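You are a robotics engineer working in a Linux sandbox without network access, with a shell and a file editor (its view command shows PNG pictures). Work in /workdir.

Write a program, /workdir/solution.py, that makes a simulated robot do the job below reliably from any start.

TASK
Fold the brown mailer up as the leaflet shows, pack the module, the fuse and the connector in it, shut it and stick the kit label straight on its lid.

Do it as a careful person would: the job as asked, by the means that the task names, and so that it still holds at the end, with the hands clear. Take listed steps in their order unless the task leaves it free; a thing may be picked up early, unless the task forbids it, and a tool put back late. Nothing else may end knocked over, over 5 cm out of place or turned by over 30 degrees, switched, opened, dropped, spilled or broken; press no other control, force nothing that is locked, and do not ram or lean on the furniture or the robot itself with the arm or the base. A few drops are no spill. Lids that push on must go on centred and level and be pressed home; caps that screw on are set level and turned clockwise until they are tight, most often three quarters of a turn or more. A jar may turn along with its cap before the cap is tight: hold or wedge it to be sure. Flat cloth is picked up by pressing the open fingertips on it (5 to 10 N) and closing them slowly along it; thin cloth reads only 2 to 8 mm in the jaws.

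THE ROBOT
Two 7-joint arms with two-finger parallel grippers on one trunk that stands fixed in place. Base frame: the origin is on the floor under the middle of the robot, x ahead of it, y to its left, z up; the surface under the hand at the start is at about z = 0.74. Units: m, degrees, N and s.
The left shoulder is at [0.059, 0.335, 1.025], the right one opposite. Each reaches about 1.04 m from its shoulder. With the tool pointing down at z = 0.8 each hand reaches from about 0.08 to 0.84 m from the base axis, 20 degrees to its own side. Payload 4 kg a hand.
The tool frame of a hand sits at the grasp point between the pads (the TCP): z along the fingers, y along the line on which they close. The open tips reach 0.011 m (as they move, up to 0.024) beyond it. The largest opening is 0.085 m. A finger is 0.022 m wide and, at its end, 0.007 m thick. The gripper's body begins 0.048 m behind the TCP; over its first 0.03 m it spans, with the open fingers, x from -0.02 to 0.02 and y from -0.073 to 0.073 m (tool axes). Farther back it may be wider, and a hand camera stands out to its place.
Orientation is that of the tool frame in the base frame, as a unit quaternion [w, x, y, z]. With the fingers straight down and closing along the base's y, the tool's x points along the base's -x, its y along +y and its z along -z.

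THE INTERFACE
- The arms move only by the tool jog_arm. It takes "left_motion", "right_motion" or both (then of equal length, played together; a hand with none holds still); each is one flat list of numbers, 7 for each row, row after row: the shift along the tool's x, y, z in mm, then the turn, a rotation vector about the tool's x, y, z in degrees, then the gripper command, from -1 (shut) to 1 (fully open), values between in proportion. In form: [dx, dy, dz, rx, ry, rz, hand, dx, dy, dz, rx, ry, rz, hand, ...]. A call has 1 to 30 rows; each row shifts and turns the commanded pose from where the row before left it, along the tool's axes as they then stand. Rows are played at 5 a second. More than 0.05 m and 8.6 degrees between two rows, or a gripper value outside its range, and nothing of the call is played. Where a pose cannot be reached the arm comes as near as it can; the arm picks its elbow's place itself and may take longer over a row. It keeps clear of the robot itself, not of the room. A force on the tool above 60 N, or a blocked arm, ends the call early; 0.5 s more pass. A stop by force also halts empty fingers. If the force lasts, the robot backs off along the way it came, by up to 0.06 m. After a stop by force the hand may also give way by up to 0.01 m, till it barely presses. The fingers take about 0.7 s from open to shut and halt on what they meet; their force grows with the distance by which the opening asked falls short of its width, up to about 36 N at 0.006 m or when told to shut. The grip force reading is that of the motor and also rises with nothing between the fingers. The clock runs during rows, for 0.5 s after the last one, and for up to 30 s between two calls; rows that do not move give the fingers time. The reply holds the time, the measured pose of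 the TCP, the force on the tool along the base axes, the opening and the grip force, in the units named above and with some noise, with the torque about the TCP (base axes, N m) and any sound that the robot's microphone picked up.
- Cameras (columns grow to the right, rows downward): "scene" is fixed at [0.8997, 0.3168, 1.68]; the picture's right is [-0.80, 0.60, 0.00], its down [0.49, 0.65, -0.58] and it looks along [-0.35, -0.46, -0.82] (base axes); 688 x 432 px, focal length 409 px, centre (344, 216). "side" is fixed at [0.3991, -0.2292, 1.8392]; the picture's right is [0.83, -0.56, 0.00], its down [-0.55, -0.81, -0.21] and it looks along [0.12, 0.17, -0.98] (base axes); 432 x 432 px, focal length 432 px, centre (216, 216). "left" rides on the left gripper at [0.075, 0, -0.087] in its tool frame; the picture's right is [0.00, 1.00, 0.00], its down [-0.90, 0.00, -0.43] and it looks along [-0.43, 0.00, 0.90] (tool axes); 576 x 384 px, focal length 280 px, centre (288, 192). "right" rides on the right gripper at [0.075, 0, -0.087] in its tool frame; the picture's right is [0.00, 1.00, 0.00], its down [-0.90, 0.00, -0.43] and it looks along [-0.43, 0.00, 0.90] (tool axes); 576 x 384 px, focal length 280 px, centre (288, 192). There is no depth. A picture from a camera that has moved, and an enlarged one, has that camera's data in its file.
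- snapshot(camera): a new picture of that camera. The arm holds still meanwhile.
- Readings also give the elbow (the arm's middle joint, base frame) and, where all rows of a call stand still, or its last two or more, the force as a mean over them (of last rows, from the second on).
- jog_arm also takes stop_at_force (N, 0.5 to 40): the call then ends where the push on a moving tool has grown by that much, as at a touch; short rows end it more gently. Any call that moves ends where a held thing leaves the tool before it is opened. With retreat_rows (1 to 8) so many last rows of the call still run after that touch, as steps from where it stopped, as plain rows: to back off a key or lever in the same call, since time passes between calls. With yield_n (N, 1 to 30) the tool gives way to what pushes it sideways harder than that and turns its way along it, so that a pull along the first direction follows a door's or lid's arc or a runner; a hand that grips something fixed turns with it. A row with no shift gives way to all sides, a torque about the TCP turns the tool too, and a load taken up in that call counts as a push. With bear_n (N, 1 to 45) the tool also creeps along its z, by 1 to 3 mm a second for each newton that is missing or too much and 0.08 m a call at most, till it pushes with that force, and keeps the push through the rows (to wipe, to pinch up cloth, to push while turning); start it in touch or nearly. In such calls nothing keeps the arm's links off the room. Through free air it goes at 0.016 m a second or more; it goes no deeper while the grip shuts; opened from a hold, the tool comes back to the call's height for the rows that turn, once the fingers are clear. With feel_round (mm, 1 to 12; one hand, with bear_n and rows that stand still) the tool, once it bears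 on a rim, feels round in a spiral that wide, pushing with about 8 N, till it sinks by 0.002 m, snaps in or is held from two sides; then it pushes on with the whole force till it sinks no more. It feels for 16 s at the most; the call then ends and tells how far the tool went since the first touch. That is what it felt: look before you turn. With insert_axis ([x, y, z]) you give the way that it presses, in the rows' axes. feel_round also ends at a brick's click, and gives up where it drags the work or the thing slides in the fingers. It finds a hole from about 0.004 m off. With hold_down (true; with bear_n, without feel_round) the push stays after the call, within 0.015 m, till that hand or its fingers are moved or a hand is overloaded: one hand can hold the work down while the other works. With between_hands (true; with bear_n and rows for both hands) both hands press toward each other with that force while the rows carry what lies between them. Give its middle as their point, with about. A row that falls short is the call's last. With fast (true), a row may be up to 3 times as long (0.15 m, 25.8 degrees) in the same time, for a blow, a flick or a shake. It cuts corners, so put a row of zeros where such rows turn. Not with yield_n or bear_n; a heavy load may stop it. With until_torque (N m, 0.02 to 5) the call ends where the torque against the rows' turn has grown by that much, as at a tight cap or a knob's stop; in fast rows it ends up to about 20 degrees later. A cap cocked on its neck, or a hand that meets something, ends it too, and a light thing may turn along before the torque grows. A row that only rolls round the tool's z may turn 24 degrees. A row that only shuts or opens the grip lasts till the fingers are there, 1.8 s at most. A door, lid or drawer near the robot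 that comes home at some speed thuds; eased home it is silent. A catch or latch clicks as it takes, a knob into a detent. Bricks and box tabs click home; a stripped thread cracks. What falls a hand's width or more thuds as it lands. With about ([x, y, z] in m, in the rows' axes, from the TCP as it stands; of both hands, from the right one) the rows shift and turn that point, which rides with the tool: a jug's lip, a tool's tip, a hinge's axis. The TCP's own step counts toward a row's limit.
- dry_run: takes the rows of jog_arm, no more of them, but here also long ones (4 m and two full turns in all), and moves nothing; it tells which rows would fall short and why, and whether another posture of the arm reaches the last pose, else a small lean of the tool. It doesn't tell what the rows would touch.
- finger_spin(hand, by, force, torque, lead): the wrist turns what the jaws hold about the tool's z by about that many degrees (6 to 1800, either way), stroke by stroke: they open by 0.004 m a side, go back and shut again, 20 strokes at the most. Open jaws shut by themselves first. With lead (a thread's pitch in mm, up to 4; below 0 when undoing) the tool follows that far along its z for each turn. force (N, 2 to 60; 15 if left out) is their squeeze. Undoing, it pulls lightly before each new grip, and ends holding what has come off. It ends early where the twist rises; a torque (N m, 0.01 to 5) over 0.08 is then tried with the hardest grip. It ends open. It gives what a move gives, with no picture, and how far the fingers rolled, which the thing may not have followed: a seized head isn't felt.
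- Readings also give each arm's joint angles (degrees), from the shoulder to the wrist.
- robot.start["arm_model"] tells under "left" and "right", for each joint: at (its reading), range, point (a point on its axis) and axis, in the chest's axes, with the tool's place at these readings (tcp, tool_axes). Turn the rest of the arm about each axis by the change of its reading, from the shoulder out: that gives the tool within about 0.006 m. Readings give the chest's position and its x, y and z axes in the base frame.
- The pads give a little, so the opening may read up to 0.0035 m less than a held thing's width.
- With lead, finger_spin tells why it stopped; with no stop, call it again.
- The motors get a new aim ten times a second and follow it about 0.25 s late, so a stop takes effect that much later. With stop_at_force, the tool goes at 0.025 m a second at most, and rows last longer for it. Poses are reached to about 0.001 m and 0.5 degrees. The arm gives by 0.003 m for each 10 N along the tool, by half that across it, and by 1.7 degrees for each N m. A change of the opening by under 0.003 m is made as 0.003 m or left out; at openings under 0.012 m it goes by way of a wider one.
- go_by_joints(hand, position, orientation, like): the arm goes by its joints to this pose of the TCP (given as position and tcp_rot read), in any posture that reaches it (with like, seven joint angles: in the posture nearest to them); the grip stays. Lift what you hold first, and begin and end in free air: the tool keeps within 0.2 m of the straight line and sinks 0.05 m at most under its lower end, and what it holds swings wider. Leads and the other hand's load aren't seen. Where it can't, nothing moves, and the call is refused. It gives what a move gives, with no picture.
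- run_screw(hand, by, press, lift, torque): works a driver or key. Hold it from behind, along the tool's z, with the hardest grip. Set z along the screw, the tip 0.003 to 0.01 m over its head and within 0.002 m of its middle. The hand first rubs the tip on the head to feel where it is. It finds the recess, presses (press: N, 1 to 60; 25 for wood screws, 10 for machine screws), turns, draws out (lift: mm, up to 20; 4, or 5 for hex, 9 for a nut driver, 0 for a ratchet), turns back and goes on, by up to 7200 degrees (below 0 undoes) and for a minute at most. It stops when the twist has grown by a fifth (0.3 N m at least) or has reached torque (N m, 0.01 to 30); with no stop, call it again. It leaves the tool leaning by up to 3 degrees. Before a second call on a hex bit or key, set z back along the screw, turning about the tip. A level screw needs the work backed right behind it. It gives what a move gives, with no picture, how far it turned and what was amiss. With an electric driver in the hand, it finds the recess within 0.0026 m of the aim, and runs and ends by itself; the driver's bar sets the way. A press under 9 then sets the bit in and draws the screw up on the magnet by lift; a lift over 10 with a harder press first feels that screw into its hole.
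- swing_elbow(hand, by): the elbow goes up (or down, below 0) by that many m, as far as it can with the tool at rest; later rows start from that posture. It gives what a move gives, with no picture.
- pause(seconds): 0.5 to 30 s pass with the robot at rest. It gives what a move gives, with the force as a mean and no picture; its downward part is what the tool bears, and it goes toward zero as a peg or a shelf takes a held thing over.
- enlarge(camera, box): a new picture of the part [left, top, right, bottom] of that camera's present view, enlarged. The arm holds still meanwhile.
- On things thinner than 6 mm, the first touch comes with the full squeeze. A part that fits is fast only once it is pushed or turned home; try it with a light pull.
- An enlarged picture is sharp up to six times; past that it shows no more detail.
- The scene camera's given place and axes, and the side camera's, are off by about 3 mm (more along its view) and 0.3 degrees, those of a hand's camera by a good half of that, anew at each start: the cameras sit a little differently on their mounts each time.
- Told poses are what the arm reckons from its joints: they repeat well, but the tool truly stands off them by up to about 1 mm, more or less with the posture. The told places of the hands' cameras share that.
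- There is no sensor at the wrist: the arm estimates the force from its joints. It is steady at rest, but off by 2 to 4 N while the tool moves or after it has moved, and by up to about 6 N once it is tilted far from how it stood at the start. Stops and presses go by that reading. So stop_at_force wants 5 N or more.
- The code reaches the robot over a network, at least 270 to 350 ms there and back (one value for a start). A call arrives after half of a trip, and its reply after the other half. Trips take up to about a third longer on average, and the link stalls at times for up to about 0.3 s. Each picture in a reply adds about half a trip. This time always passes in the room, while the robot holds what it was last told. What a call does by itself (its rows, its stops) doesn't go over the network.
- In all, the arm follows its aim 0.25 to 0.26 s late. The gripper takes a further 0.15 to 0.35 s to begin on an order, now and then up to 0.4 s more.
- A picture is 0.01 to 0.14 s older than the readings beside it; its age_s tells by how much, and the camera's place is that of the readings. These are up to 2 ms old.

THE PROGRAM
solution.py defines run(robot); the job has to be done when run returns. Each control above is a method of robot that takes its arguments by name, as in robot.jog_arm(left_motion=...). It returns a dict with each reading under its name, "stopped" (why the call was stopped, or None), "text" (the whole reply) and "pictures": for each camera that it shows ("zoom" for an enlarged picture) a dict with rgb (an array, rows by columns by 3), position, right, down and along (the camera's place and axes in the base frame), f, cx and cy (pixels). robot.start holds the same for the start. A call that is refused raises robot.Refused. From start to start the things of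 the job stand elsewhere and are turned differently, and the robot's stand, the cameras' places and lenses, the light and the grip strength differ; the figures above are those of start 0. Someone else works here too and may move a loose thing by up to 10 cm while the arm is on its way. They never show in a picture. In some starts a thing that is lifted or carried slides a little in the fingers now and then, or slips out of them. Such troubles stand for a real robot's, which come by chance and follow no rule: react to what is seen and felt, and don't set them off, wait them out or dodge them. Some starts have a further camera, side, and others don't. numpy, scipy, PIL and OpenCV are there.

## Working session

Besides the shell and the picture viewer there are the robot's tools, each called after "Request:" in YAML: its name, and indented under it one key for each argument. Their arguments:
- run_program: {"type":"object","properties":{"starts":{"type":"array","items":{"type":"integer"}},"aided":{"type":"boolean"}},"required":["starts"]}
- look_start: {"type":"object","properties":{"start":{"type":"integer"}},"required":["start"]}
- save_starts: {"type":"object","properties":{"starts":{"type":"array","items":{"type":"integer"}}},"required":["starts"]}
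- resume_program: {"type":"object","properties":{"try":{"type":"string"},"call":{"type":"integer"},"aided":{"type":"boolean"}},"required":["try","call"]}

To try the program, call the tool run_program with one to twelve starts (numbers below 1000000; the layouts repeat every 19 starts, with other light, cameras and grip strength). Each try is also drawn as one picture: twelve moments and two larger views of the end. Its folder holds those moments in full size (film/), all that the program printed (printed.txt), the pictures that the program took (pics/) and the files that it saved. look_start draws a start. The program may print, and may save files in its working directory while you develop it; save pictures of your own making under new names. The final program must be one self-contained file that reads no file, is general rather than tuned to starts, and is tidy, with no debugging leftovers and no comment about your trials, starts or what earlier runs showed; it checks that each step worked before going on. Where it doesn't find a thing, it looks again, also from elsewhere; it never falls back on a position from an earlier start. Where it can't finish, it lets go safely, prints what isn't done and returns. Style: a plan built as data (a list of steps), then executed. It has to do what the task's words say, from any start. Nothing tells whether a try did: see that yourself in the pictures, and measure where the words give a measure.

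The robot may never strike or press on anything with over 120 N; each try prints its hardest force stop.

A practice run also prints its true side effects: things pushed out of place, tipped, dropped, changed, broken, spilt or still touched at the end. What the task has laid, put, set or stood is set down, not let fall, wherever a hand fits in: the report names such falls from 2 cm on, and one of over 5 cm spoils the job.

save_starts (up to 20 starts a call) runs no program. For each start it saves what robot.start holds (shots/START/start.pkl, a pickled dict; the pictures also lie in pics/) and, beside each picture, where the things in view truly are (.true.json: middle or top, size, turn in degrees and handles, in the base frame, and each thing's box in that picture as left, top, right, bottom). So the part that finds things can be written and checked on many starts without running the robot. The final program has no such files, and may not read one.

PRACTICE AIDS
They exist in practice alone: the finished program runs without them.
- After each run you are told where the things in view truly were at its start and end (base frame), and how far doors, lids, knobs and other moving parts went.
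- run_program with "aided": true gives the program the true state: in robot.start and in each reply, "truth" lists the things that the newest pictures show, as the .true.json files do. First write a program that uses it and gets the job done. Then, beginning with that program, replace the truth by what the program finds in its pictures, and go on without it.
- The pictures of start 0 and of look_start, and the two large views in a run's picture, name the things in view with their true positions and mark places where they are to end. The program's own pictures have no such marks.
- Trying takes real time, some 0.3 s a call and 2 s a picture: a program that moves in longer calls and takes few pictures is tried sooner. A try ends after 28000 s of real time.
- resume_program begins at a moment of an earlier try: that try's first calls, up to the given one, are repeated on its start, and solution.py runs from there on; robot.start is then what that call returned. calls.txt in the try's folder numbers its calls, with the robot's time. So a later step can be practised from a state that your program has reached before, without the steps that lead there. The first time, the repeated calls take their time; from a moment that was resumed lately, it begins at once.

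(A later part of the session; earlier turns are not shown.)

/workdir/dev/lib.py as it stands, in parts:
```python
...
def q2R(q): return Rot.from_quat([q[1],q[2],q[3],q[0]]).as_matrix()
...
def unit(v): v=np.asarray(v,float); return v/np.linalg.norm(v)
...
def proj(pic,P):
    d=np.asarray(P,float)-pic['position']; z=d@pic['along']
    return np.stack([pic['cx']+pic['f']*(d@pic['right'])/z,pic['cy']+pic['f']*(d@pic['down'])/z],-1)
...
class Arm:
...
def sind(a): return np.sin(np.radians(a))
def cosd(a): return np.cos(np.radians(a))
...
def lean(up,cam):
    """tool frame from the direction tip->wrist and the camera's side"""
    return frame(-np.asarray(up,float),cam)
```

```bash
cd /workdir; ls; ls runs; cat dev/lib.py; cat solution.py
```

```text
dev
pics
runs
shots
solution.py
start0
tmp
002_start3
003_start4
004_start4
005_start4
006_start4
007_start4
008_start4
009_start4
010_start4
011_start4
012_start4
013_start4
014_start4
015_start2
016_start2
017_start3
import numpy as np, json, time
from scipy.spatial.transform import Rotation as Rot
np.set_printoptions(precision=4,suppress=True,linewidth=200)
def q2R(q): return Rot.from_quat([q[1],q[2],q[3],q[0]]).as_matrix()
def R2q(R):
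    q=Rot.from_matrix(R).as_quat(); return [float(q[3]),float(q[0]),float(q[1]),float(q[2])]
def Rz(d): return Rot.from_euler('z',d,degrees=True).as_matrix()
def Rx(d): return Rot.from_euler('x',d,degrees=True).as_matrix()
def Ry(d): return Rot.from_euler('y',d,degrees=True).as_matrix()
def unit(v): v=np.asarray(v,float); return v/np.linalg.norm(v)
def frame(z,x):
    z=unit(z); x=np.asarray(x,float); x=unit(x-z*(x@z)); return np.c_[x,np.cross(z,x),z]
DOWN=np.diag([-1.,1,-1])
class Bot:
    def __init__(s,robot):
        s.r=robot; s.last=robot.start; s.truth={}
        s.cmd={h:s.meas(h) for h in('left','right')}
        s.grip={h:float(np.clip(s.last[h+'_finger_gap']/0.085*2-1,-1,1)) for h in('left','right')}
        s.note(robot.start)
        import pickle; st=pickle.load(open('/workdir/shots/0/start.pkl','rb'))
        s.arm={h:Arm(st,h) for h in('left','right')}
    def q(s,h): return np.radians(s.last[h+'_joint angles'])
    def jpath(s,h,p,R,g=None,q0=None):
        a=s.arm[h]; q0=s.q(h) if q0 is None else q0; q1=a.best(p,R)
        if q1 is None: raise RuntimeError(f'no posture {h} {p}')
        n=max(2,int(np.abs(q1-q0).max()/np.radians(7))+1)
        return [a.fk(q0+(q1-q0)*t)[:2]+(g,) for t in np.arange(1,n)/n]+[(p,R,g)]
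    def travel(s,**T):
        r=s.go(**{h:s.jpath(h,*t) for h,t in T.items()},step=0.045,turn=8.4)
        return r
    def note(s,r):
        if 'left_position' in r: s.last=r
        for t in r.get('truth',[]) or []: s.truth[t['name']]=t
        return r
    def meas(s,h): return np.array(s.last[h+'_position'],float),q2R(s.last[h+'_tcp_rot'])
    def rows(s,h,way,step=0.03,turn=7,n=None):
        p,R=s.cmd[h]; g=s.grip[h]; out=[]
        for w in way:
            p1=p if w[0] is None else np.asarray(w[0],float); R1=R if w[1] is None else w[1]
            g1=w[2] if len(w)>2 and w[2] is not None else g
            rv=Rot.from_matrix(R.T@R1).as_rotvec()
            k=max(1,int(np.ceil(np.linalg.norm(p1-p)/step)),int(np.ceil(np.degrees(np.linalg.norm(rv))/turn)))
            if len(w)>3: k=max(k,w[3])
            for i in range(1,k+1): out.append((p+(p1-p)*i/k,R@Rot.from_rotvec(rv*i/k).as_matrix(),g1))
            p,R,g=p1,R1,g1
        return out
    def flat(s,h,poses):
        p,R=s.cmd[h]; out=[]
        for p1,R1,g in poses:
            out+=list(R.T@(p1-p)*1000)+list(np.degrees(Rot.from_matrix(R.T@R1).as_rotvec()))+[g]
            p,R=p1,R1
        return [float(x) for x in out]
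    def go(s,left=None,right=None,step=0.03,turn=7,**kw):
        P={h:s.rows(h,w,step,turn) for h,w in(('left',left),('right',right)) if w}
        n=max(len(v) for v in P.values())
        for h in P: P[h]+= [P[h][-1]]*(n-len(P[h]))
        for i in range(0,n,30):
            r=s.note(s.r.jog_arm(**{h+'_motion':s.flat(h,P[h][i:i+30]) for h in P},**kw))
            for h in P:
                p,R,g=P[h][i:i+30][-1]; s.cmd[h]=(p,R); s.grip[h]=g
            short=[k for k in r if 'out of reach' in k]
            for k in short: print('SHORT',k,r[k]); s.cmd[k.split()[0]]=s.meas(k.split()[0])
            if r['stopped'] or 'bear_n' in kw:
                for h in P: s.cmd[h]=s.meas(h)
            if r['stopped']:
                
                if 'as much as was asked' not in r['stopped']: print('STOPPED',r['stopped'])
                break
        return r
    def show(s,tag=''):
        r=s.last
        print(tag,'t',r['time_s'],*[f"| {h[0]} {np.array(r[h+'_position'])} err {np.round((s.meas(h)[0]-s.cmd[h][0])*1000,1)} F {np.array(r[h+'_force'])} gap {r[h+'_finger_gap']}" for h in('left','right')])
    def snap(s,c): return s.note(s.r.snapshot(camera=c))
    def zoom(s,c,box): return s.note(s.r.enlarge(camera=c,box=[int(b) for b in box]))
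    def mailer(s):
        m=s.truth['brown mailer']; return np.array([m['centre'][0],m['centre'][1],0.74]),Rz(m['yaw'])
    def angles(s,r):
        print('   ',{t['name'][13:]:t['now'] for t in r.get('truth',[]) if 'now' in t},[(t['centre'],t['yaw'],t['tilt']) for t in r.get('truth',[]) if t['name']=='brown mailer'])
def proj(pic,P):
    d=np.asarray(P,float)-pic['position']; z=d@pic['along']
    return np.stack([pic['cx']+pic['f']*(d@pic['right'])/z,pic['cy']+pic['f']*(d@pic['down'])/z],-1)
def zoom_at(b,c,P,half):
    pic=b.r.start['pictures'][c] if c in b.r.start['pictures'] else b.pics[c]
    u,v=proj(pic,P); H,W=pic['rgb'].shape[:2]; k=half*pic['f']/((np.asarray(P)-pic['position'])@pic['along'])
    return b.zoom(c,[max(0,u-k*W/H),max(0,v-k),min(W,u+k*W/H),min(H,v+k)])
def tip_pose(P,R,off=(0,0,0.024)): return (np.asarray(P)-R@np.asarray(off),R)
def loadpic(f):
    import cv2
    p={k:(np.array(v) if isinstance(v,list) else v) for k,v in json.load(open(f[:-4]+'.json')).items()}; p['rgb']=cv2.imread(f)[:,:,::-1].copy(); return p
def backproj(pic,uv,z):
    uv=np.asarray(uv,float); d=pic['along']+((uv[...,0:1]-pic['cx'])*pic['right']+(uv[...,1:2]-pic['cy'])*pic['down'])/pic['f']
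    return pic['position']+d*((z-pic['position'][2])/d[...,2:3])
class Arm:
    def __init__(s,start,h):
        m=start['arm_model'][h]; C=np.array(start['chest axes']).T; c=np.array(start['chest position'])
        s.q0=np.radians(m['at']); s.lo,s.hi=np.radians(m['range']).T
        s.pt=np.array(m['point'])@C.T+c; s.ax=np.array([unit(a) for a in np.array(m['axis'])@C.T])
        s.p0=C@m['tcp']+c; u,_,v=np.linalg.svd(C@np.array(m['tool_axes']).T); s.R0=u@v
    def fk(s,q):
        R=np.eye(3); t=np.zeros(3); pts=[]; axs=[]
        Rs=Rot.from_rotvec(s.ax*(q-s.q0)[:,None]).as_matrix()
        for i in range(7):
            pts.append(R@s.pt[i]+t); axs.append(R@s.ax[i])
            t=R@(s.pt[i]-Rs[i]@s.pt[i])+t; R=R@Rs[i]
        return R@s.p0+t,R@s.R0,np.array(pts),np.array(axs)
    def ik(s,p,R,q,n=60):
        q=np.array(q,float)
        for _ in range(n):
            p1,R1,pts,axs=s.fk(q)
            e=np.r_[p-p1,0.3*Rot.from_matrix(R@R1.T).as_rotvec()]
            if np.linalg.norm(e)<1e-4: return q
            J=np.r_[np.cross(axs,p1-pts).T,0.3*axs.T]
            d=J.T@np.linalg.solve(J@J.T+1e-4*np.eye(6),e)
            q=np.clip(q+d*min(1,0.4/np.abs(d).max()),s.lo,s.hi)
        return None

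    def cost(s,q):
        m=np.minimum(q-s.lo,s.hi-q)
        return np.sum(np.maximum(0,np.radians(25)-m)**2)*20+0.15*q[2]**2+0.03*q[4]**2
    def best(s,p,R,all=False):
        out=[]; side=np.sign(s.pt[0][1]); az=np.arctan2(p[1]-s.pt[0][1],p[0]-s.pt[0][0])
        for j3 in (0,-0.6,0.6,-1.2,1.2):
            for j7 in (-2,0,2):
                q=s.ik(p,R,[-side*az+j3*0.6,0.6,j3,1.5,0,1.1,j7])
                if q is not None and q[1]>-0.3: out.append((s.cost(q),q))
        if not out: return None
        return min(out,key=lambda t:t[0])[1]

def tipz(h): return 24.1-(56.94-np.sqrt(57.15**2-(h-4.9)**2))
def sind(a): return np.sin(np.radians(a))
def cosd(a): return np.cos(np.radians(a))
class Work:
    """poses in the mailer frame, mm"""
    def __init__(s,b): s.b=b; s.O,s.M=b.mailer()
    def W(s,*p): return s.O+s.M@np.array(p if len(p)==3 else p[0],float)/1000
    def pose(s,p,R,gap=0,side=0,n=None,off=None):
        """tip edge of finger `side` (0: middle) at p; R in mailer frame"""
        o=np.array([0,side*gap/2,tipz(gap/2)]) if off is None else np.array(off,float)
        t=(s.W(np.array(p,float)-R@o),s.M@R,min(1.0,gap/85*2-1))
        return t+(n,) if n else t
    def look(s,tag,c='side',h='right',thr=0.4):
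        b=s.b; r=b.snap(c)
        print(tag,'F',np.round(s.M.T@b.last[h+'_force'],1),'e',np.round(s.M.T@(b.meas(h)[0]-b.cmd[h][0])*1000,1),{t['name'][13:]:t['now'] for t in r['truth'] if 'now' in t and abs(t['now'])>thr},*[(t['centre'][:2],t['yaw'],t['tilt']) for t in r['truth'] if t['name']=='brown mailer'])
        return r
    def sync(s): s.O,s.M=s.b.mailer()
def lean(up,cam):
    """tool frame from the direction tip->wrist and the camera's side"""
    return frame(-np.asarray(up,float),cam)
import sys; sys.path.insert(0,'/workdir/dev')
from lib import *
def run(robot):
    b=Bot(robot); w=Work(b); P=w.pose
    RL=lean([-sind(25),0,cosd(25)],[0,-1,0])
    b.travel(left=P([-45,5,80],RL))
    b.go(left=[P([-45,5,10],RL),P([-45,5,0],RL,n=4),P([-45,5,-14],RL,n=4)]); w.look('hold',h='left'); w.sync()
    Rr=lambda t:lean([0,-sind(t),cosd(t)],[1,0,0])
    F=lambda y,z,t=5,n=None:P([40,y,z],Rr(t),85,1,n)
    b.travel(right=F(-122,100))
    b.go(right=[F(-122,10),F(-120,-1,n=3),F(-113.6+12,-1,n=6)]); w.look('edge')
    pre=lambda a:12-0.1*a
    b.go(right=[F(-56.5-57*cosd(a)+pre(a),-1+57*sind(a)) for a in np.linspace(0,36,13)[1:]]); w.look('36')
    b.go(right=[F(-130,36)]); w.look('free')
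    def at(a,t):
        r=45; q=Rx(-a)@[0,-r,-1.5-max(0,(57-r)*np.tan(np.radians(90-t-a)))]
        return F(-56.5+q[1],1.5+q[2],t)
    a0=15
    for a1 in (60,90,110,125,140):
        b.go(right=[F(-130,12,30) if a1==60 else F(-125,20,20)]+[at(a,np.clip(80-a,0,35)) for a in np.linspace(a0,a1,12)]+[(None,None,None,2)]); w.look(f'at {a1}')
        b.go(right=[at(a,0) for a in np.linspace(a1,max(60,a1-50),5)]+[F(-125,35,10)]); w.look('   free'); a0=max(20,a1-50)
    b.go(right=[F(-125,150,0)])
    Rb=lambda t:lean([0,sind(t),cosd(t)],[1,0,0])
    G=lambda y,z,t=5,n=None:P([35,y,z],Rb(t),85,-1,n)
    b.go(right=[G(283,150),G(283,10),G(281,-1,n=3),G(274.3-5,-1,n=5)]); w.look('flap edge')
    b.go(right=[G(56.5+218*cosd(a)-5,-1+218*sind(a),5+a*6) for a in np.linspace(0,6,9)[1:]]); w.look('6')
    a0=6
    for a1 in (15,30,60):
        b.go(right=[G(56.5+(218-min(20,a))*cosd(a)+min(12,a-6)*sind(a),(218-min(20,a))*sind(a)-min(12,a-6)*cosd(a),41) for a in np.linspace(a0,a1,9)[1:]]); w.look(a1); a0=a1
    b.snap('scene')
    b.go(right=[G(56.5+198*cosd(a)+12*sind(a),198*sind(a)-12*cosd(a),41) for a in np.linspace(60,12,9)[1:]]); w.look('back')
```

```bash
cd /workdir; ls tmp pics start0/pics runs/017_start3 runs/017_start3/film; cat shots/0/pics/000_scene.true.json | head -c 5000
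```

```text
pics:

runs/017_start3:
calls.txt
film
film.png
pics
printed.txt
solution.py

runs/017_start3/film:
00_0s.png
01_6s.png
02_20s.png
03_25s.png
04_30s.png
05_39s.png
06_54s.png
07_62s.png
08_67s.png
09_74s.png
10_80s.png
11_82s.png

start0/pics:
000_left.json
000_left.png
000_right.json
000_right.png
000_scene.json
000_scene.png
000_side.json
000_side.png

tmp:
g.png
g2.png
grid.py
hand.py
sc0.png
sc12.png
sc18.png
sc6.png
{"time_s": 0.0, "things": [{"name": "brown mailer", "centre": [0.513, -0.129, 0.741], "size": [0.181, 0.113, 0.003], "yaw": -67.0, "tilt": 0, "foot_top_z": [0.74, 0.743], "box": [319, 209, 398, 270]}, {"name": "module", "centre": [0.537, 0.188, 0.749], "size": [0.076, 0.042, 0.018], "yaw": -176.0, "tilt": 0, "foot_top_z": [0.74, 0.758], "box": [418, 318, 452, 353]}, {"name": "brown mailer inside", "top": [0.517, -0.128, 0.743], "size": [0.137, 0.086], "yaw": -67.0}, {"name": "fuse", "centre": [0.585, 0.272, 0.75], "size": [0.078, 0.022, 0.02], "yaw": 85.0, "tilt": 0, "foot_top_z": [0.74, 0.76], "box": [433, 360, 462, 396]}, {"name": "connector", "centre": [0.705, 0.143, 0.751], "size": [0.068, 0.028, 0.022], "yaw": -105.0, "tilt": 0, "foot_top_z": [0.74, 0.762], "box": [357, 347, 379, 381]}, {"name": "kit label", "centre": [0.488, -0.445, 0.815], "size": [0.09, 0.07, 0.0], "yaw": -123.0, "tilt": 0, "foot_top_z": [0.815, 0.816], "box": [287, 136, 312, 160]}, {"name": "brown mailer right front ear", "centre": [0.479, -0.265, 0.741], "handles": [[0.49, -0.282, 0.741]], "moves": "turns", "axis": [-0.92, -0.38, 0.0], "pivot": [0.467, -0.243, 0.741], "now": -0.0, "shut_open": [90.0, 0.0], "box": [327, 193, 351, 209]}, {"name": "brown mailer right outer wall", "centre": [0.559, -0.24, 0.741], "moves": "turns", "axis": [-0.92, -0.38, 0.0], "pivot":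 [0.548, -0.213, 0.741], "now": -0.0, "shut_open": [90.0, 0.0], "box": [301, 201, 340, 239]}, {"name": "brown mailer right wall top", "centre": [0.572, -0.27, 0.741], "moves": "turns", "axis": [-0.92, -0.38, 0.0], "pivot": [0.57, -0.267, 0.741], "now": 0.0, "shut_open": [90.0, 0.0], "box": [300, 201, 322, 229]}, {"name": "brown mailer front wall", "centre": [0.435, -0.162, 0.741], "moves": "turns", "axis": [-0.38, 0.92, 0.0], "pivot": [0.461, -0.151, 0.741], "now": 0.0, "shut_open": [90.0, 0.0], "box": [342, 196, 407, 236]}, {"name": "brown mailer right inner wall", "centre": [0.584, -0.299, 0.741], "handles": [[0.592, -0.318, 0.741]], "moves": "turns", "axis": [-0.92, -0.38, 0.0], "pivot": [0.573, -0.273, 0.741], "now": 0.0, "shut_open": [90.0, 0.0], "box": [284, 194, 320, 228]}, {"name": "brown mailer right back ear", "centre": [0.634, -0.201, 0.741], "handles": [[0.638, -0.22, 0.741]], "moves": "turns", "axis": [-0.92, -0.38, 0.0], "pivot": [0.626, -0.177, 0.741], "now": 0.0, "shut_open": [90.0, 0.0], "box": [296, 233, 319, 255]}, {"name": "brown mailer left inner wall", "centre": [0.442, 0.041, 0.741], "handles": [[0.434, 0.06, 0.741]], "moves": "turns", "axis": [0.92, 0.38, 0.0], "pivot": [0.453, 0.014, 0.741], "now": 0.0, "shut_open": [90.0, 0.0], "box": [402, 248, 439, 289]}, {"name": "label feeder", "centre": [0.528, -0.47, 0.777], "size": [0.12, 0.118, 0.075], "yaw": -123.0, "tilt": 0, "foot_top_z": [0.74, 0.815], "box": [262, 134, 304, 181]}, {"name": "brown mailer back wall", "centre": [0.592, -0.096, 0.741], "moves": "turns", "axis": [0.38, -0.92, 0.0], "pivot": [0.565, -0.108, 0.741], "now": -0.0, "shut_open": [90.0, 0.0], "box": [308, 240, 378, 287]}, {"name": "brown mailer left wall top", "centre": [0.455, 0.011, 0.741], "moves": "turns", "axis": [0.92, 0.38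, 0.0], "pivot": [0.456, 0.008, 0.741], "now": 0.0, "shut_open": [90.0, 0.0], "box": [400, 247, 419, 280]}]}
```

View /workdir/start0/pics/000_scene.png

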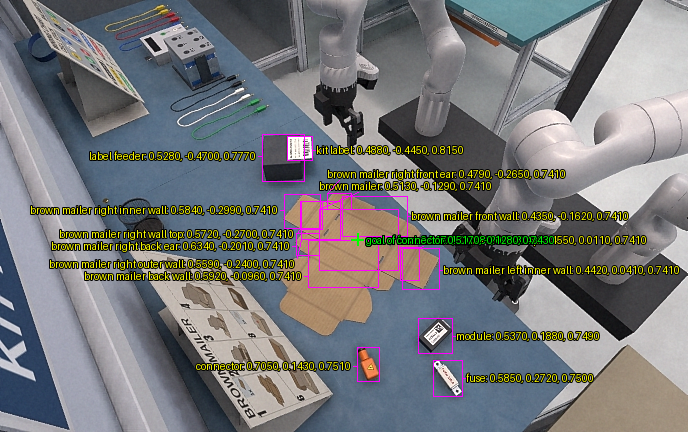

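```bash
cd /workdir; cat > dev/geom.py <<'EOF'
import numpy as np
HALF=[(0,-103),(7,-105.5),(10.8,-113.6),(87.3,-113.6),(87.3,-111.5),(114,-110),(139,-96),(139,-62.5),(135,-59.3),(87.3,-59.3),(90,-57),(148.5,-57.5),(148.5,-53.7),(210.5,-50.5),(210.5,-40),(213.5,-39),(213.5,-20),(210.5,-19),(210.5,19),(213.5,20),(213.5,39),(210.5,40),(210.5,50.5),(148.5,53.7),(148.5,57.5),(90,57),(87.3,59.3),(135,59.3),(139,62.5),(139,96),(114,110),(87.3,111.5),(87.3,114.3),(79.5,114.3),(79.5,116.5),(87,118),(97,123.5),(106,132),(116,144),(127.5,163),(127.5,200),(79.5,216),(79.5,223),(74.7,223),(74.7,252),(72.5,262),(68,268),(62,272.5),(52,274.3),(0,274.3)]
OUT=np.array(HALF+[(-x,y) for x,y in HALF[::-1][1:-1]],float)
EOF
cat > tmp/layouts.py <<'EOF'
import sys,json,glob,pickle,cv2,numpy as np
sys.path.insert(0,'dev'); from lib import *; from geom import OUT
S=330
def px(P): P=np.asarray(P); return np.stack([(0.62-P[...,1])*S,(1.05-P[...,0])*S],-1)
tiles=[]
for k in range(19):
    st=pickle.load(open(f'shots/{k}/start.pkl','rb'))
    u,v=np.meshgrid(np.arange(int(1.3*S)),np.arange(int(1.0*S)))
    P=np.stack([1.05-v/S,0.62-u/S,0*u+0.74],-1)
    pic=st['pictures']['scene']; uv=proj(pic,P).astype(np.float32)
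    im=cv2.remap(pic['rgb'][:,:,::-1].copy(),uv[...,0],uv[...,1],cv2.INTER_LINEAR)
    T={}
    for f in glob.glob(f'shots/{k}/pics/*.true.json'):
        for t in json.load(open(f))['things']: T[t['name']]=t
    for n,t in T.items():
        if n=='brown mailer':
            pts=OUT/1000@Rz(t['yaw'])[:2,:2].T+t['centre'][:2]
        elif n in('module','fuse','connector','label feeder','kit label'):
            pts=np.array([[1,1],[1,-1],[-1,-1],[-1,1]])*np.array(t['size'][:2])/2@Rz(t['yaw'])[:2,:2].T+t['centre'][:2]
        else: continue
        cv2.polylines(im,[px(pts).astype(int)],True,(0,255,255),1)
    for x in(0.2,0.4,0.6,0.8): cv2.circle(im,tuple(px([x,0]).astype(int)),2,(0,0,255),-1)
    cv2.putText(im,str(k),(5,20),0,0.7,(0,0,255),2)
    tiles.append(im)
tiles.append(0*im)
cv2.imwrite('tmp/lay.png',np.vstack([np.hstack(tiles[i:i+4]) for i in range(0,20,4)]))
EOF
python3 tmp/layouts.py
```

```text
(no output)
```

View /workdir/tmp/lay.png

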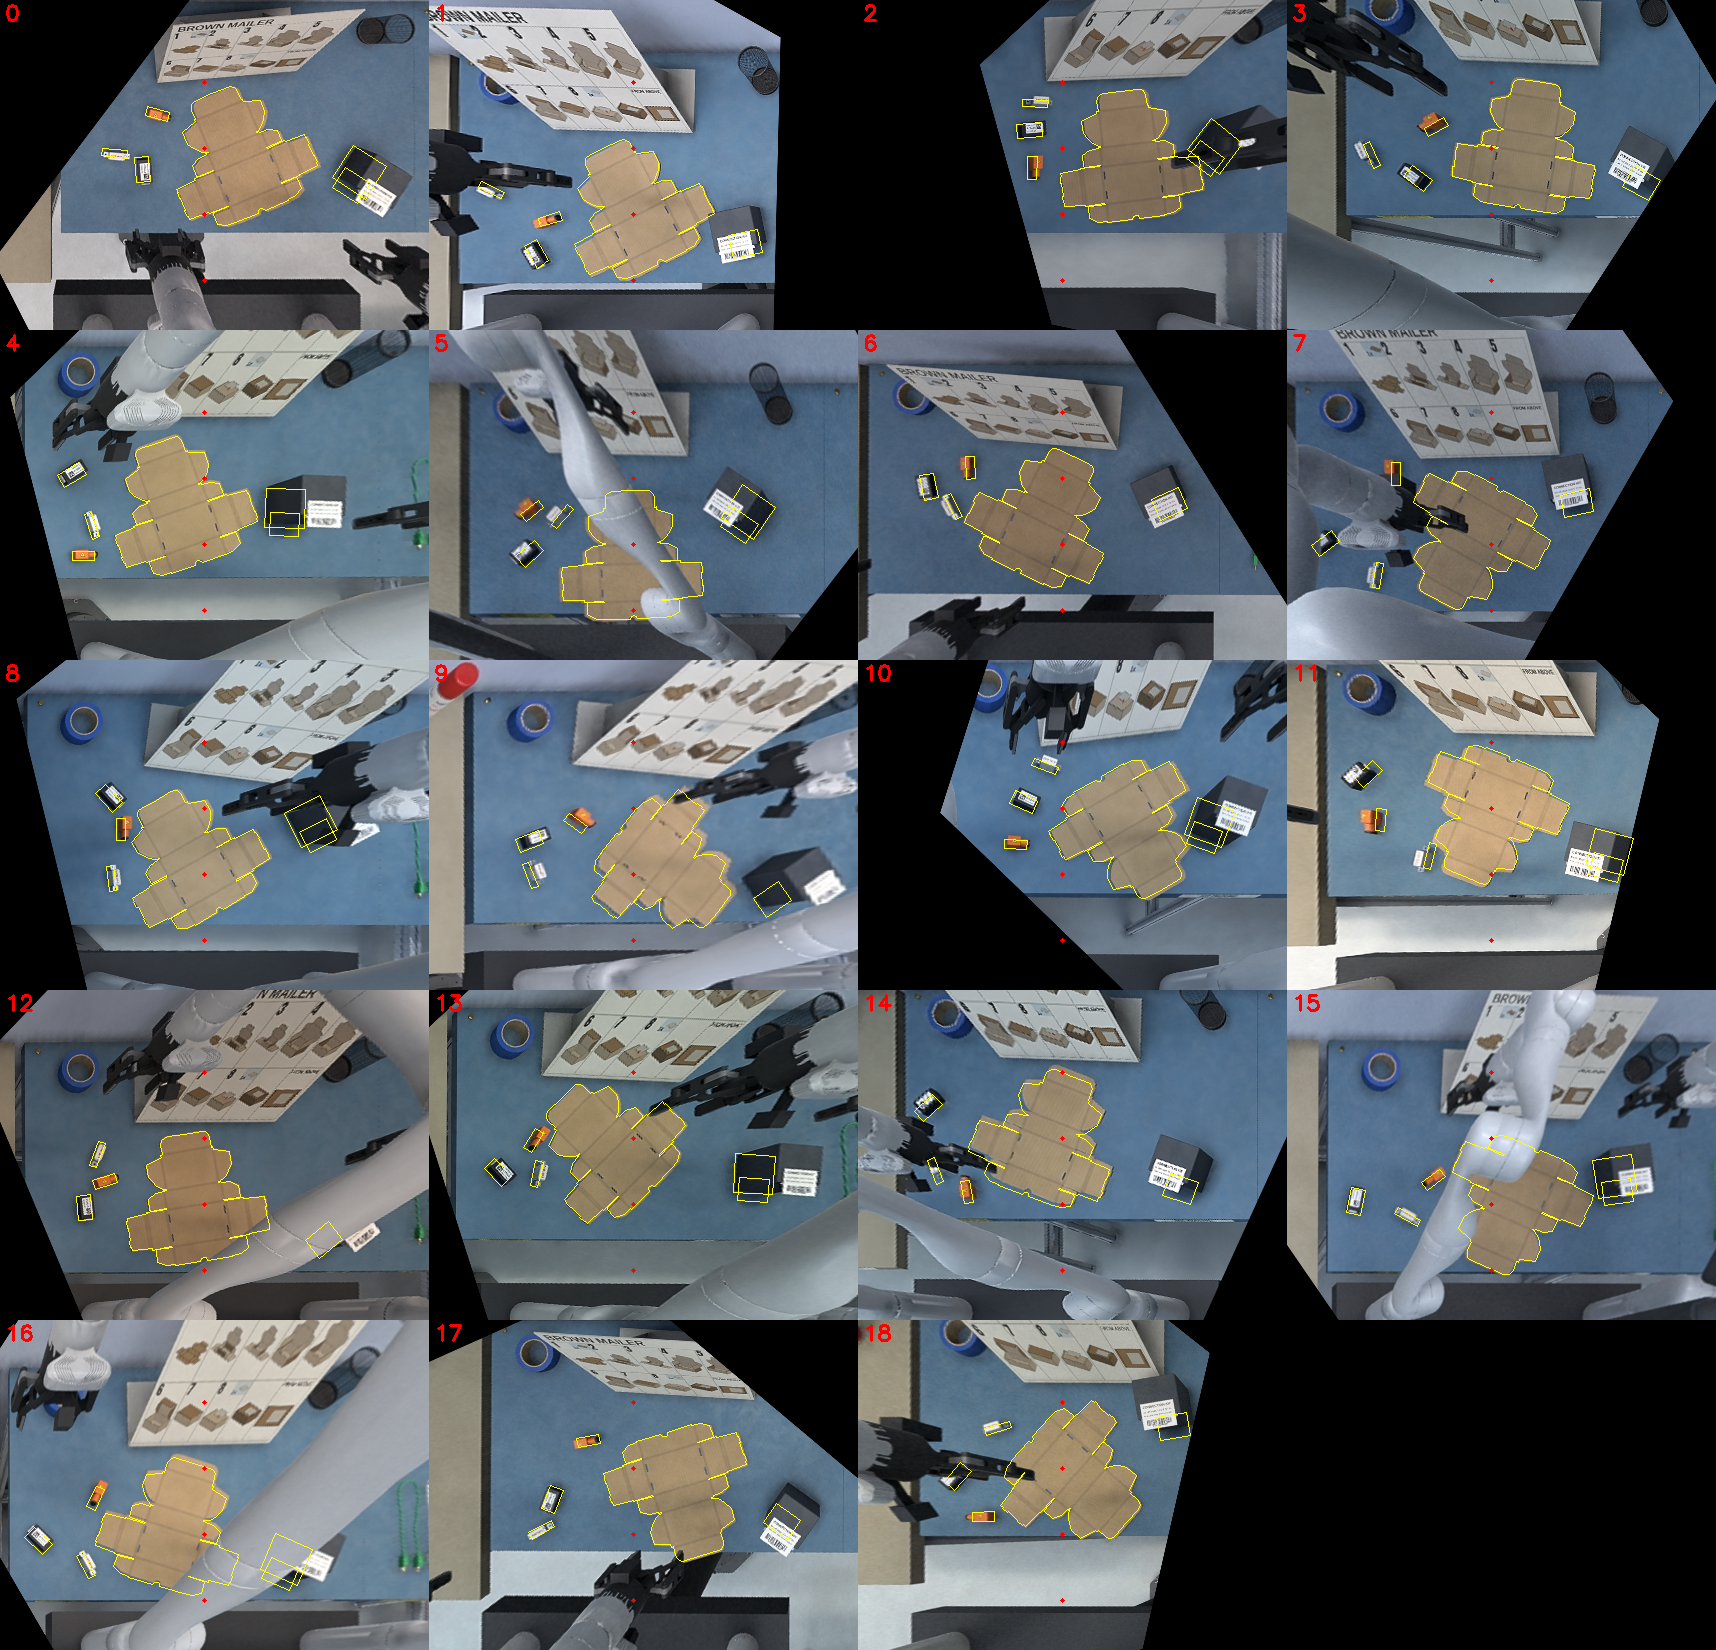

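```bash
cd /workdir; cat > tmp/reach.py <<'EOF'
import sys,pickle; sys.path.insert(0,'dev'); from lib import *
st=pickle.load(open('shots/0/start.pkl','rb')); a=Arm(st,'left')
print(np.round(a.pt,3))
S=a.pt[1]
L1=np.linalg.norm(a.pt[3]-a.pt[1]); 
print(st['arm_model']['left']['range'])
def feas(p,up,maxswing=70):
    R=lean(up,[0.3,1,0.01]); best=None
    for j3 in(0,-.6,.6,-1.2,1.2):
        az=np.arctan2(p[1]+up[1]*.3-S[1],p[0]+up[0]*.3-S[0])
        for j5 in (0,1.5,-1.5):
            lo,hi=a.lo.copy(),a.hi.copy(); a.lo[6]=-10;a.hi[6]=10
            q=a.ik(p,R,[-az+j3*.6,.6,j3,1.5,j5,1.1,0],40); a.lo,a.hi=lo,hi
            if q is not None:
                el=a.fk(q)[2][3]
                if el[2]>0.95 and q[1]>-0.3: return True
    return False
for p in([0.28,0.12,0.77],[0.38,0.12,0.77],[0.48,0.12,0.77],[0.58,0.12,0.77],[0.68,0.12,0.77]):
    row=[]
    for az in range(0,360,30):
        m=0
        for t in range(20,81,10):
            up=np.array([sind(t)*cosd(az),sind(t)*sind(az),cosd(t)])
            if feas(np.array(p)+up*0.024,up): m=t
            else: break
        row.append(m)
    print(p,row)
EOF
time python3 tmp/reach.py
```

```text
[[0.06  0.33  0.896]
 [0.059 0.335 1.025]
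 [0.154 0.353 1.212]
 [0.247 0.359 1.401]
 [0.418 0.249 1.355]
 [0.507 0.196 1.332]
 [0.507 0.196 1.164]]
[[-175.0, 175.0], [-126.0, 126.0], [-175.0, 175.0], [2.0, 145.0], [-175.0, 175.0], [-117.0, 117.0], [-175.0, 175.0]]
[0.28, 0.12, 0.77] [80, 80, 80, 20, 0, 0, 20, 80, 80, 80, 70, 70]
[0.38, 0.12, 0.77] [60, 80, 80, 80, 30, 20, 30, 80, 80, 80, 60, 60]
[0.48, 0.12, 0.77] [50, 60, 80, 80, 80, 40, 80, 80, 80, 80, 50, 40]
[0.58, 0.12, 0.77] [30, 40, 80, 80, 80, 80, 80, 80, 80, 60, 30, 30]
[0.68, 0.12, 0.77] [0, 0, 40, 80, 80, 80, 80, 80, 80, 30, 0, 0]
real	0m3.636s
user	0m3.679s
sys	0m0.056s
```

```bash
cd /workdir; cat > dev/kin.py <<'EOF'
import numpy as np, pickle
from lib import *
st=pickle.load(open('/workdir/shots/0/start.pkl','rb'))
ARM={h:Arm(st,h) for h in('left','right')}
def postures(h,p,R,sw=np.radians(np.arange(-90,91,5))):
    """closed form: joint angles for each elbow swivel (0: elbow up)"""
    a=ARM[h]; S=a.pt[1]; 
    if not hasattr(a,'L'):
        a.L=(np.linalg.norm(a.pt[3]-a.pt[1]),np.linalg.norm(a.pt[5]-a.pt[3]),np.linalg.norm(a.p0-a.pt[5]))
    L1,L2,L3=a.L; z=R[:,2]; W=p-L3*z; d=W-S; D=np.linalg.norm(d); d=d/D
    if D>L1+L2-1e-3: return None
    c=(L1**2-L2**2+D*D)/(2*D); hh=np.sqrt(max(L1**2-c*c,1e-9))
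    e1=unit(np.array([0,0,1.])-d*d[2]); e2=np.cross(d,e1)
    E=S+c*d+hh*(np.cos(sw)[:,None]*e1+np.sin(sw)[:,None]*e2)
    u=(E-S)/L1; f=(W-E)/L2
    nrm=lambda v:v/np.linalg.norm(v,axis=-1,keepdims=True)
    a2=nrm(np.cross([0,0,1.],u)); a4=nrm(np.cross(u,f)); a6=nrm(np.cross(f,z))
    ang=lambda x,y,ax:np.degrees(np.arctan2((np.cross(x,y)*ax).sum(-1),(x*y).sum(-1)))
    q=np.c_[-np.degrees(np.arctan2(u[:,1],u[:,0])),np.degrees(np.arccos(u[:,2])),-ang(a2,a4,u),np.degrees(np.arccos((u*f).sum(1))),-ang(a4,a6,f),np.degrees(np.arccos(f@z)),ang(a6,-R[:,1]+0*a6,z)]
    return q,E
if __name__=='__main__':
    for h in('left','right'):
        p=np.array(st[h+'_position']);R=q2R(st[h+'_tcp_rot']); q,E=postures(h,p,R,np.radians(np.arange(-90,91,.5)))
        i=np.argmin(np.linalg.norm(E-st[h+'_elbow'],axis=1)); print(h,i/2-90,q[i],st[h+'_joint angles'],ARM[h].L,np.round(ARM[h].ax,2))
EOF
cd dev; python3 kin.py
```

```text
left -19.5 [ -7.2131  26.6109  38.5449  81.8352 -16.6255  77.3023 147.9949] [-6.9, 27.2, -37.0, 81.3, 16.4, 76.9, 149.2] (np.float64(0.4207867512172881), np.float64(0.3144212938081643), np.float64(0.3095002100160837)) [[ 0.    0.   -1.  ]
 [-0.12  0.99  0.  ]
 [ 0.45  0.05  0.89]
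 [ 0.44  0.86 -0.28]
 [ 0.84 -0.5  -0.23]
 [ 0.51  0.86 -0.  ]
 [-0.   -0.   -1.  ]]
right 26.5 [  26.4394   26.0438  -56.2427   89.6907   22.0823   76.1654 -147.4293] [-25.7, 26.8, -54.4, 89.0, 22.2, 75.7, 148.6] (np.float64(0.42082895575280926), np.float64(0.31447538854415935), np.float64(0.3095000161550883)) [[ 0.    0.    1.  ]
 [ 0.43  0.9   0.  ]
 [-0.41  0.2  -0.89]
 [-0.4   0.84  0.37]
 [-0.83 -0.5   0.25]
 [-0.52  0.85 -0.  ]
 [ 0.    0.    1.  ]]
```

```bash
cd /workdir; cat >> dev/kin.py <<'EOF'
def ear_frame(sx,sy,w,e):
    v=np.array([0,sy*cosd(w),sind(w)]); n=np.array([0,-sy*sind(w),cosd(w)]); X=np.array([sx,0,0.])
    return np.array([sx*87.4,sy*56.5,1.5]),X*cosd(e)+n*sind(e),v,-X*sind(e)+n*cosd(e)
def ear_grip(sx,sy,w,e,s=45,cam=1,a=22,r=25):
    H,u,v,m=ear_frame(sx,sy,w,e)
    return H+a*u+r*v, lean(cosd(s)*u+sind(s)*v,cam*(sind(s)*u-cosd(s)*v))
def margin(h,poses,lim=(-45,45)):
    """best worst-case joint margin with the swivel free within lim (outward +), and j7 track"""
    sg=-1 if h=='left' else 1; sw=sg*np.radians(np.arange(lim[0],lim[1]+1,5)+20); out=[]; j7=[]
    for p,R in poses:
        r=postures(h,p,R,sw)
        if r is None: return -99,None
        q,E=r; m=np.minimum(np.minimum(145-q[:,3],q[:,3]-15),np.minimum(117-q[:,5],175-np.abs(q[:,4])))
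        i=np.argmax(np.minimum(m,25)-0.05*np.abs(np.degrees(sw)-sg*20)); out.append(m[i]); j7.append(q[i,6])
    j7=np.degrees(np.unwrap(np.radians(j7)))
    return min(out),(j7.min(),j7.max())
EOF
cat > tmp/scan.py <<'EOF'
import sys; sys.path.insert(0,'dev'); from kin import *
path=[(0,85),(20,75),(40,60),(60,35),(80,8),(90,0),(110,0),(125,0),(137,0)]
for name,yaw0,sx in(('away',0,-1),('flipped',180,1)):
  for sy in(1,-1):
    for cam in(1,-1):
      print(name,'back' if sy>0 else 'front','cam',cam)
      for dy in(-15,0,15):
        row=''
        for xc in(0.34,0.38,0.42,0.46,0.50,0.54):
            M=Rz(-90+yaw0+dy); O=np.array([xc,-0.03,0.74]); P=[]
            for w,e in path:
                p,R=ear_grip(sx,sy,w,e,45,cam); R=M@R; P.append((O+M@p/1000-R[:,2]*0.024,R))
            m,j=margin('left',P); row+=f' | {xc} {m:4.0f} '+(f'{j[0]:4.0f}..{j[1]:4.0f}' if j else ' '*10)
        print(f'{dy:4d}',row)
EOF
python3 tmp/scan.py
```

```text
away back cam 1
 -15  | 0.34    3  161.. 455 | 0.38  -99            | 0.42  -99            | 0.46  -99            | 0.5  -99            | 0.54  -99           
   0  | 0.34  -12  154.. 471 | 0.38   -5  154.. 462 | 0.42    0  154.. 455 | 0.46  -99            | 0.5  -99            | 0.54  -99           
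  15  | 0.34  -28  149.. 442 | 0.38  -16  148.. 447 | 0.42  -10  145.. 449 | 0.46   -4  147.. 448 | 0.5  -99            | 0.54  -99           
away back cam -1
 -15  | 0.34    3  -19.. 275 | 0.38  -99            | 0.42  -99            | 0.46  -99            | 0.5  -99            | 0.54  -99           
   0  | 0.34  -12  -26.. 291 | 0.38   -5  -26.. 282 | 0.42    0  -26.. 275 | 0.46  -99            | 0.5  -99            | 0.54  -99           
  15  | 0.34  -28  -31.. 262 | 0.38  -16  -32.. 267 | 0.42  -10  -35.. 269 | 0.46   -4  -33.. 268 | 0.5  -99            | 0.54  -99           
away front cam 1
 -15  | 0.34  -12  -88.. 172 | 0.38  -11  158.. 361 | 0.42   -9  168.. 352 | 0.46   -5  178.. 346 | 0.5   -0 -175.. -18 | 0.54    5 -169.. -21
   0  | 0.34   -5  -80.. 164 | 0.38   -1  -84.. 172 | 0.42    3  -89.. 183 | 0.46    5  174.. 367 | 0.5    8 -180..  -8 | 0.54   11 -174.. -18
  15  | 0.34  -21  -57.. 173 | 0.38  -13  -67.. 175 | 0.42   -5  -75.. 178 | 0.46    2 -442..-176 | 0.5    9 -448..-169 | 0.54   16 -170..  26
away front cam -1
 -15  | 0.34  -12 -268..  -8 | 0.38  -11  -22.. 181 | 0.42   -9  -12.. 172 | 0.46   -5   -2.. 166 | 0.5   -0    5.. 162 | 0.54    5   11.. 159
   0  | 0.34   -5 -260.. -16 | 0.38   -1 -264..  -8 | 0.42    3 -269..   3 | 0.46    5   -6.. 187 | 0.5    8    0.. 172 | 0.54   11    6.. 162
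  15  | 0.34  -21 -237..  -7 | 0.38  -13 -247..  -5 | 0.42   -5 -255..  -2 | 0.46    2 -262..   4 | 0.5    9 -268..  11 | 0.54   16   10.. 206
flipped back cam 1
 -15  | 0.34  -12  -88.. 172 | 0.38  -11  158.. 361 | 0.42   -9  168.. 352 | 0.46   -5  178.. 346 | 0.5   -0 -175.. -18 | 0.54    5 -169.. -21
   0  | 0.34   -5  -80.. 164 | 0.38   -1  -84.. 172 | 0.42    3  -89.. 183 | 0.46    5  174.. 367 | 0.5    8 -180..  -8 | 0.54   11 -174.. -18
  15  | 0.34  -21  -57.. 173 | 0.38  -13  -67.. 175 | 0.42   -5  -75.. 178 | 0.46    2 -442..-176 | 0.5    9 -448..-169 | 0.54   16 -170..  26
flipped back cam -1
 -15  | 0.34  -12 -268..  -8 | 0.38  -11  -22.. 181 | 0.42   -9  -12.. 172 | 0.46   -5   -2.. 166 | 0.5   -0    5.. 162 | 0.54    5   11.. 159
   0  | 0.34   -5 -260.. -16 | 0.38   -1 -264..  -8 | 0.42    3 -269..   3 | 0.46    5   -6.. 187 | 0.5    8    0.. 172 | 0.54   11    6.. 162
  15  | 0.34  -21 -237..  -7 | 0.38  -13 -247..  -5 | 0.42   -5 -255..  -2 | 0.46    2 -262..   4 | 0.5    9 -268..  11 | 0.54   16   10.. 206
flipped front cam 1
 -15  | 0.34    3  161.. 455 | 0.38  -99            | 0.42  -99            | 0.46  -99            | 0.5  -99            | 0.54  -99           
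   0  | 0.34  -12  154.. 471 | 0.38   -5  154.. 462 | 0.42    0  154.. 455 | 0.46  -99            | 0.5  -99            | 0.54  -99           
  15  | 0.34  -28  149.. 442 | 0.38  -16  148.. 447 | 0.42  -10  145.. 449 | 0.46   -4  147.. 448 | 0.5  -99            | 0.54  -99           
flipped front cam -1
 -15  | 0.34    3  -19.. 275 | 0.38  -99            | 0.42  -99            | 0.46  -99            | 0.5  -99            | 0.54  -99           
   0  | 0.34  -12  -26.. 291 | 0.38   -5  -26.. 282 | 0.42    0  -26.. 275 | 0.46  -99            | 0.5  -99            | 0.54  -99           
  15  | 0.34  -28  -31.. 262 | 0.38  -16  -32.. 267 | 0.42  -10  -35.. 269 | 0.46   -4  -33.. 268 | 0.5  -99            | 0.54  -99           
```

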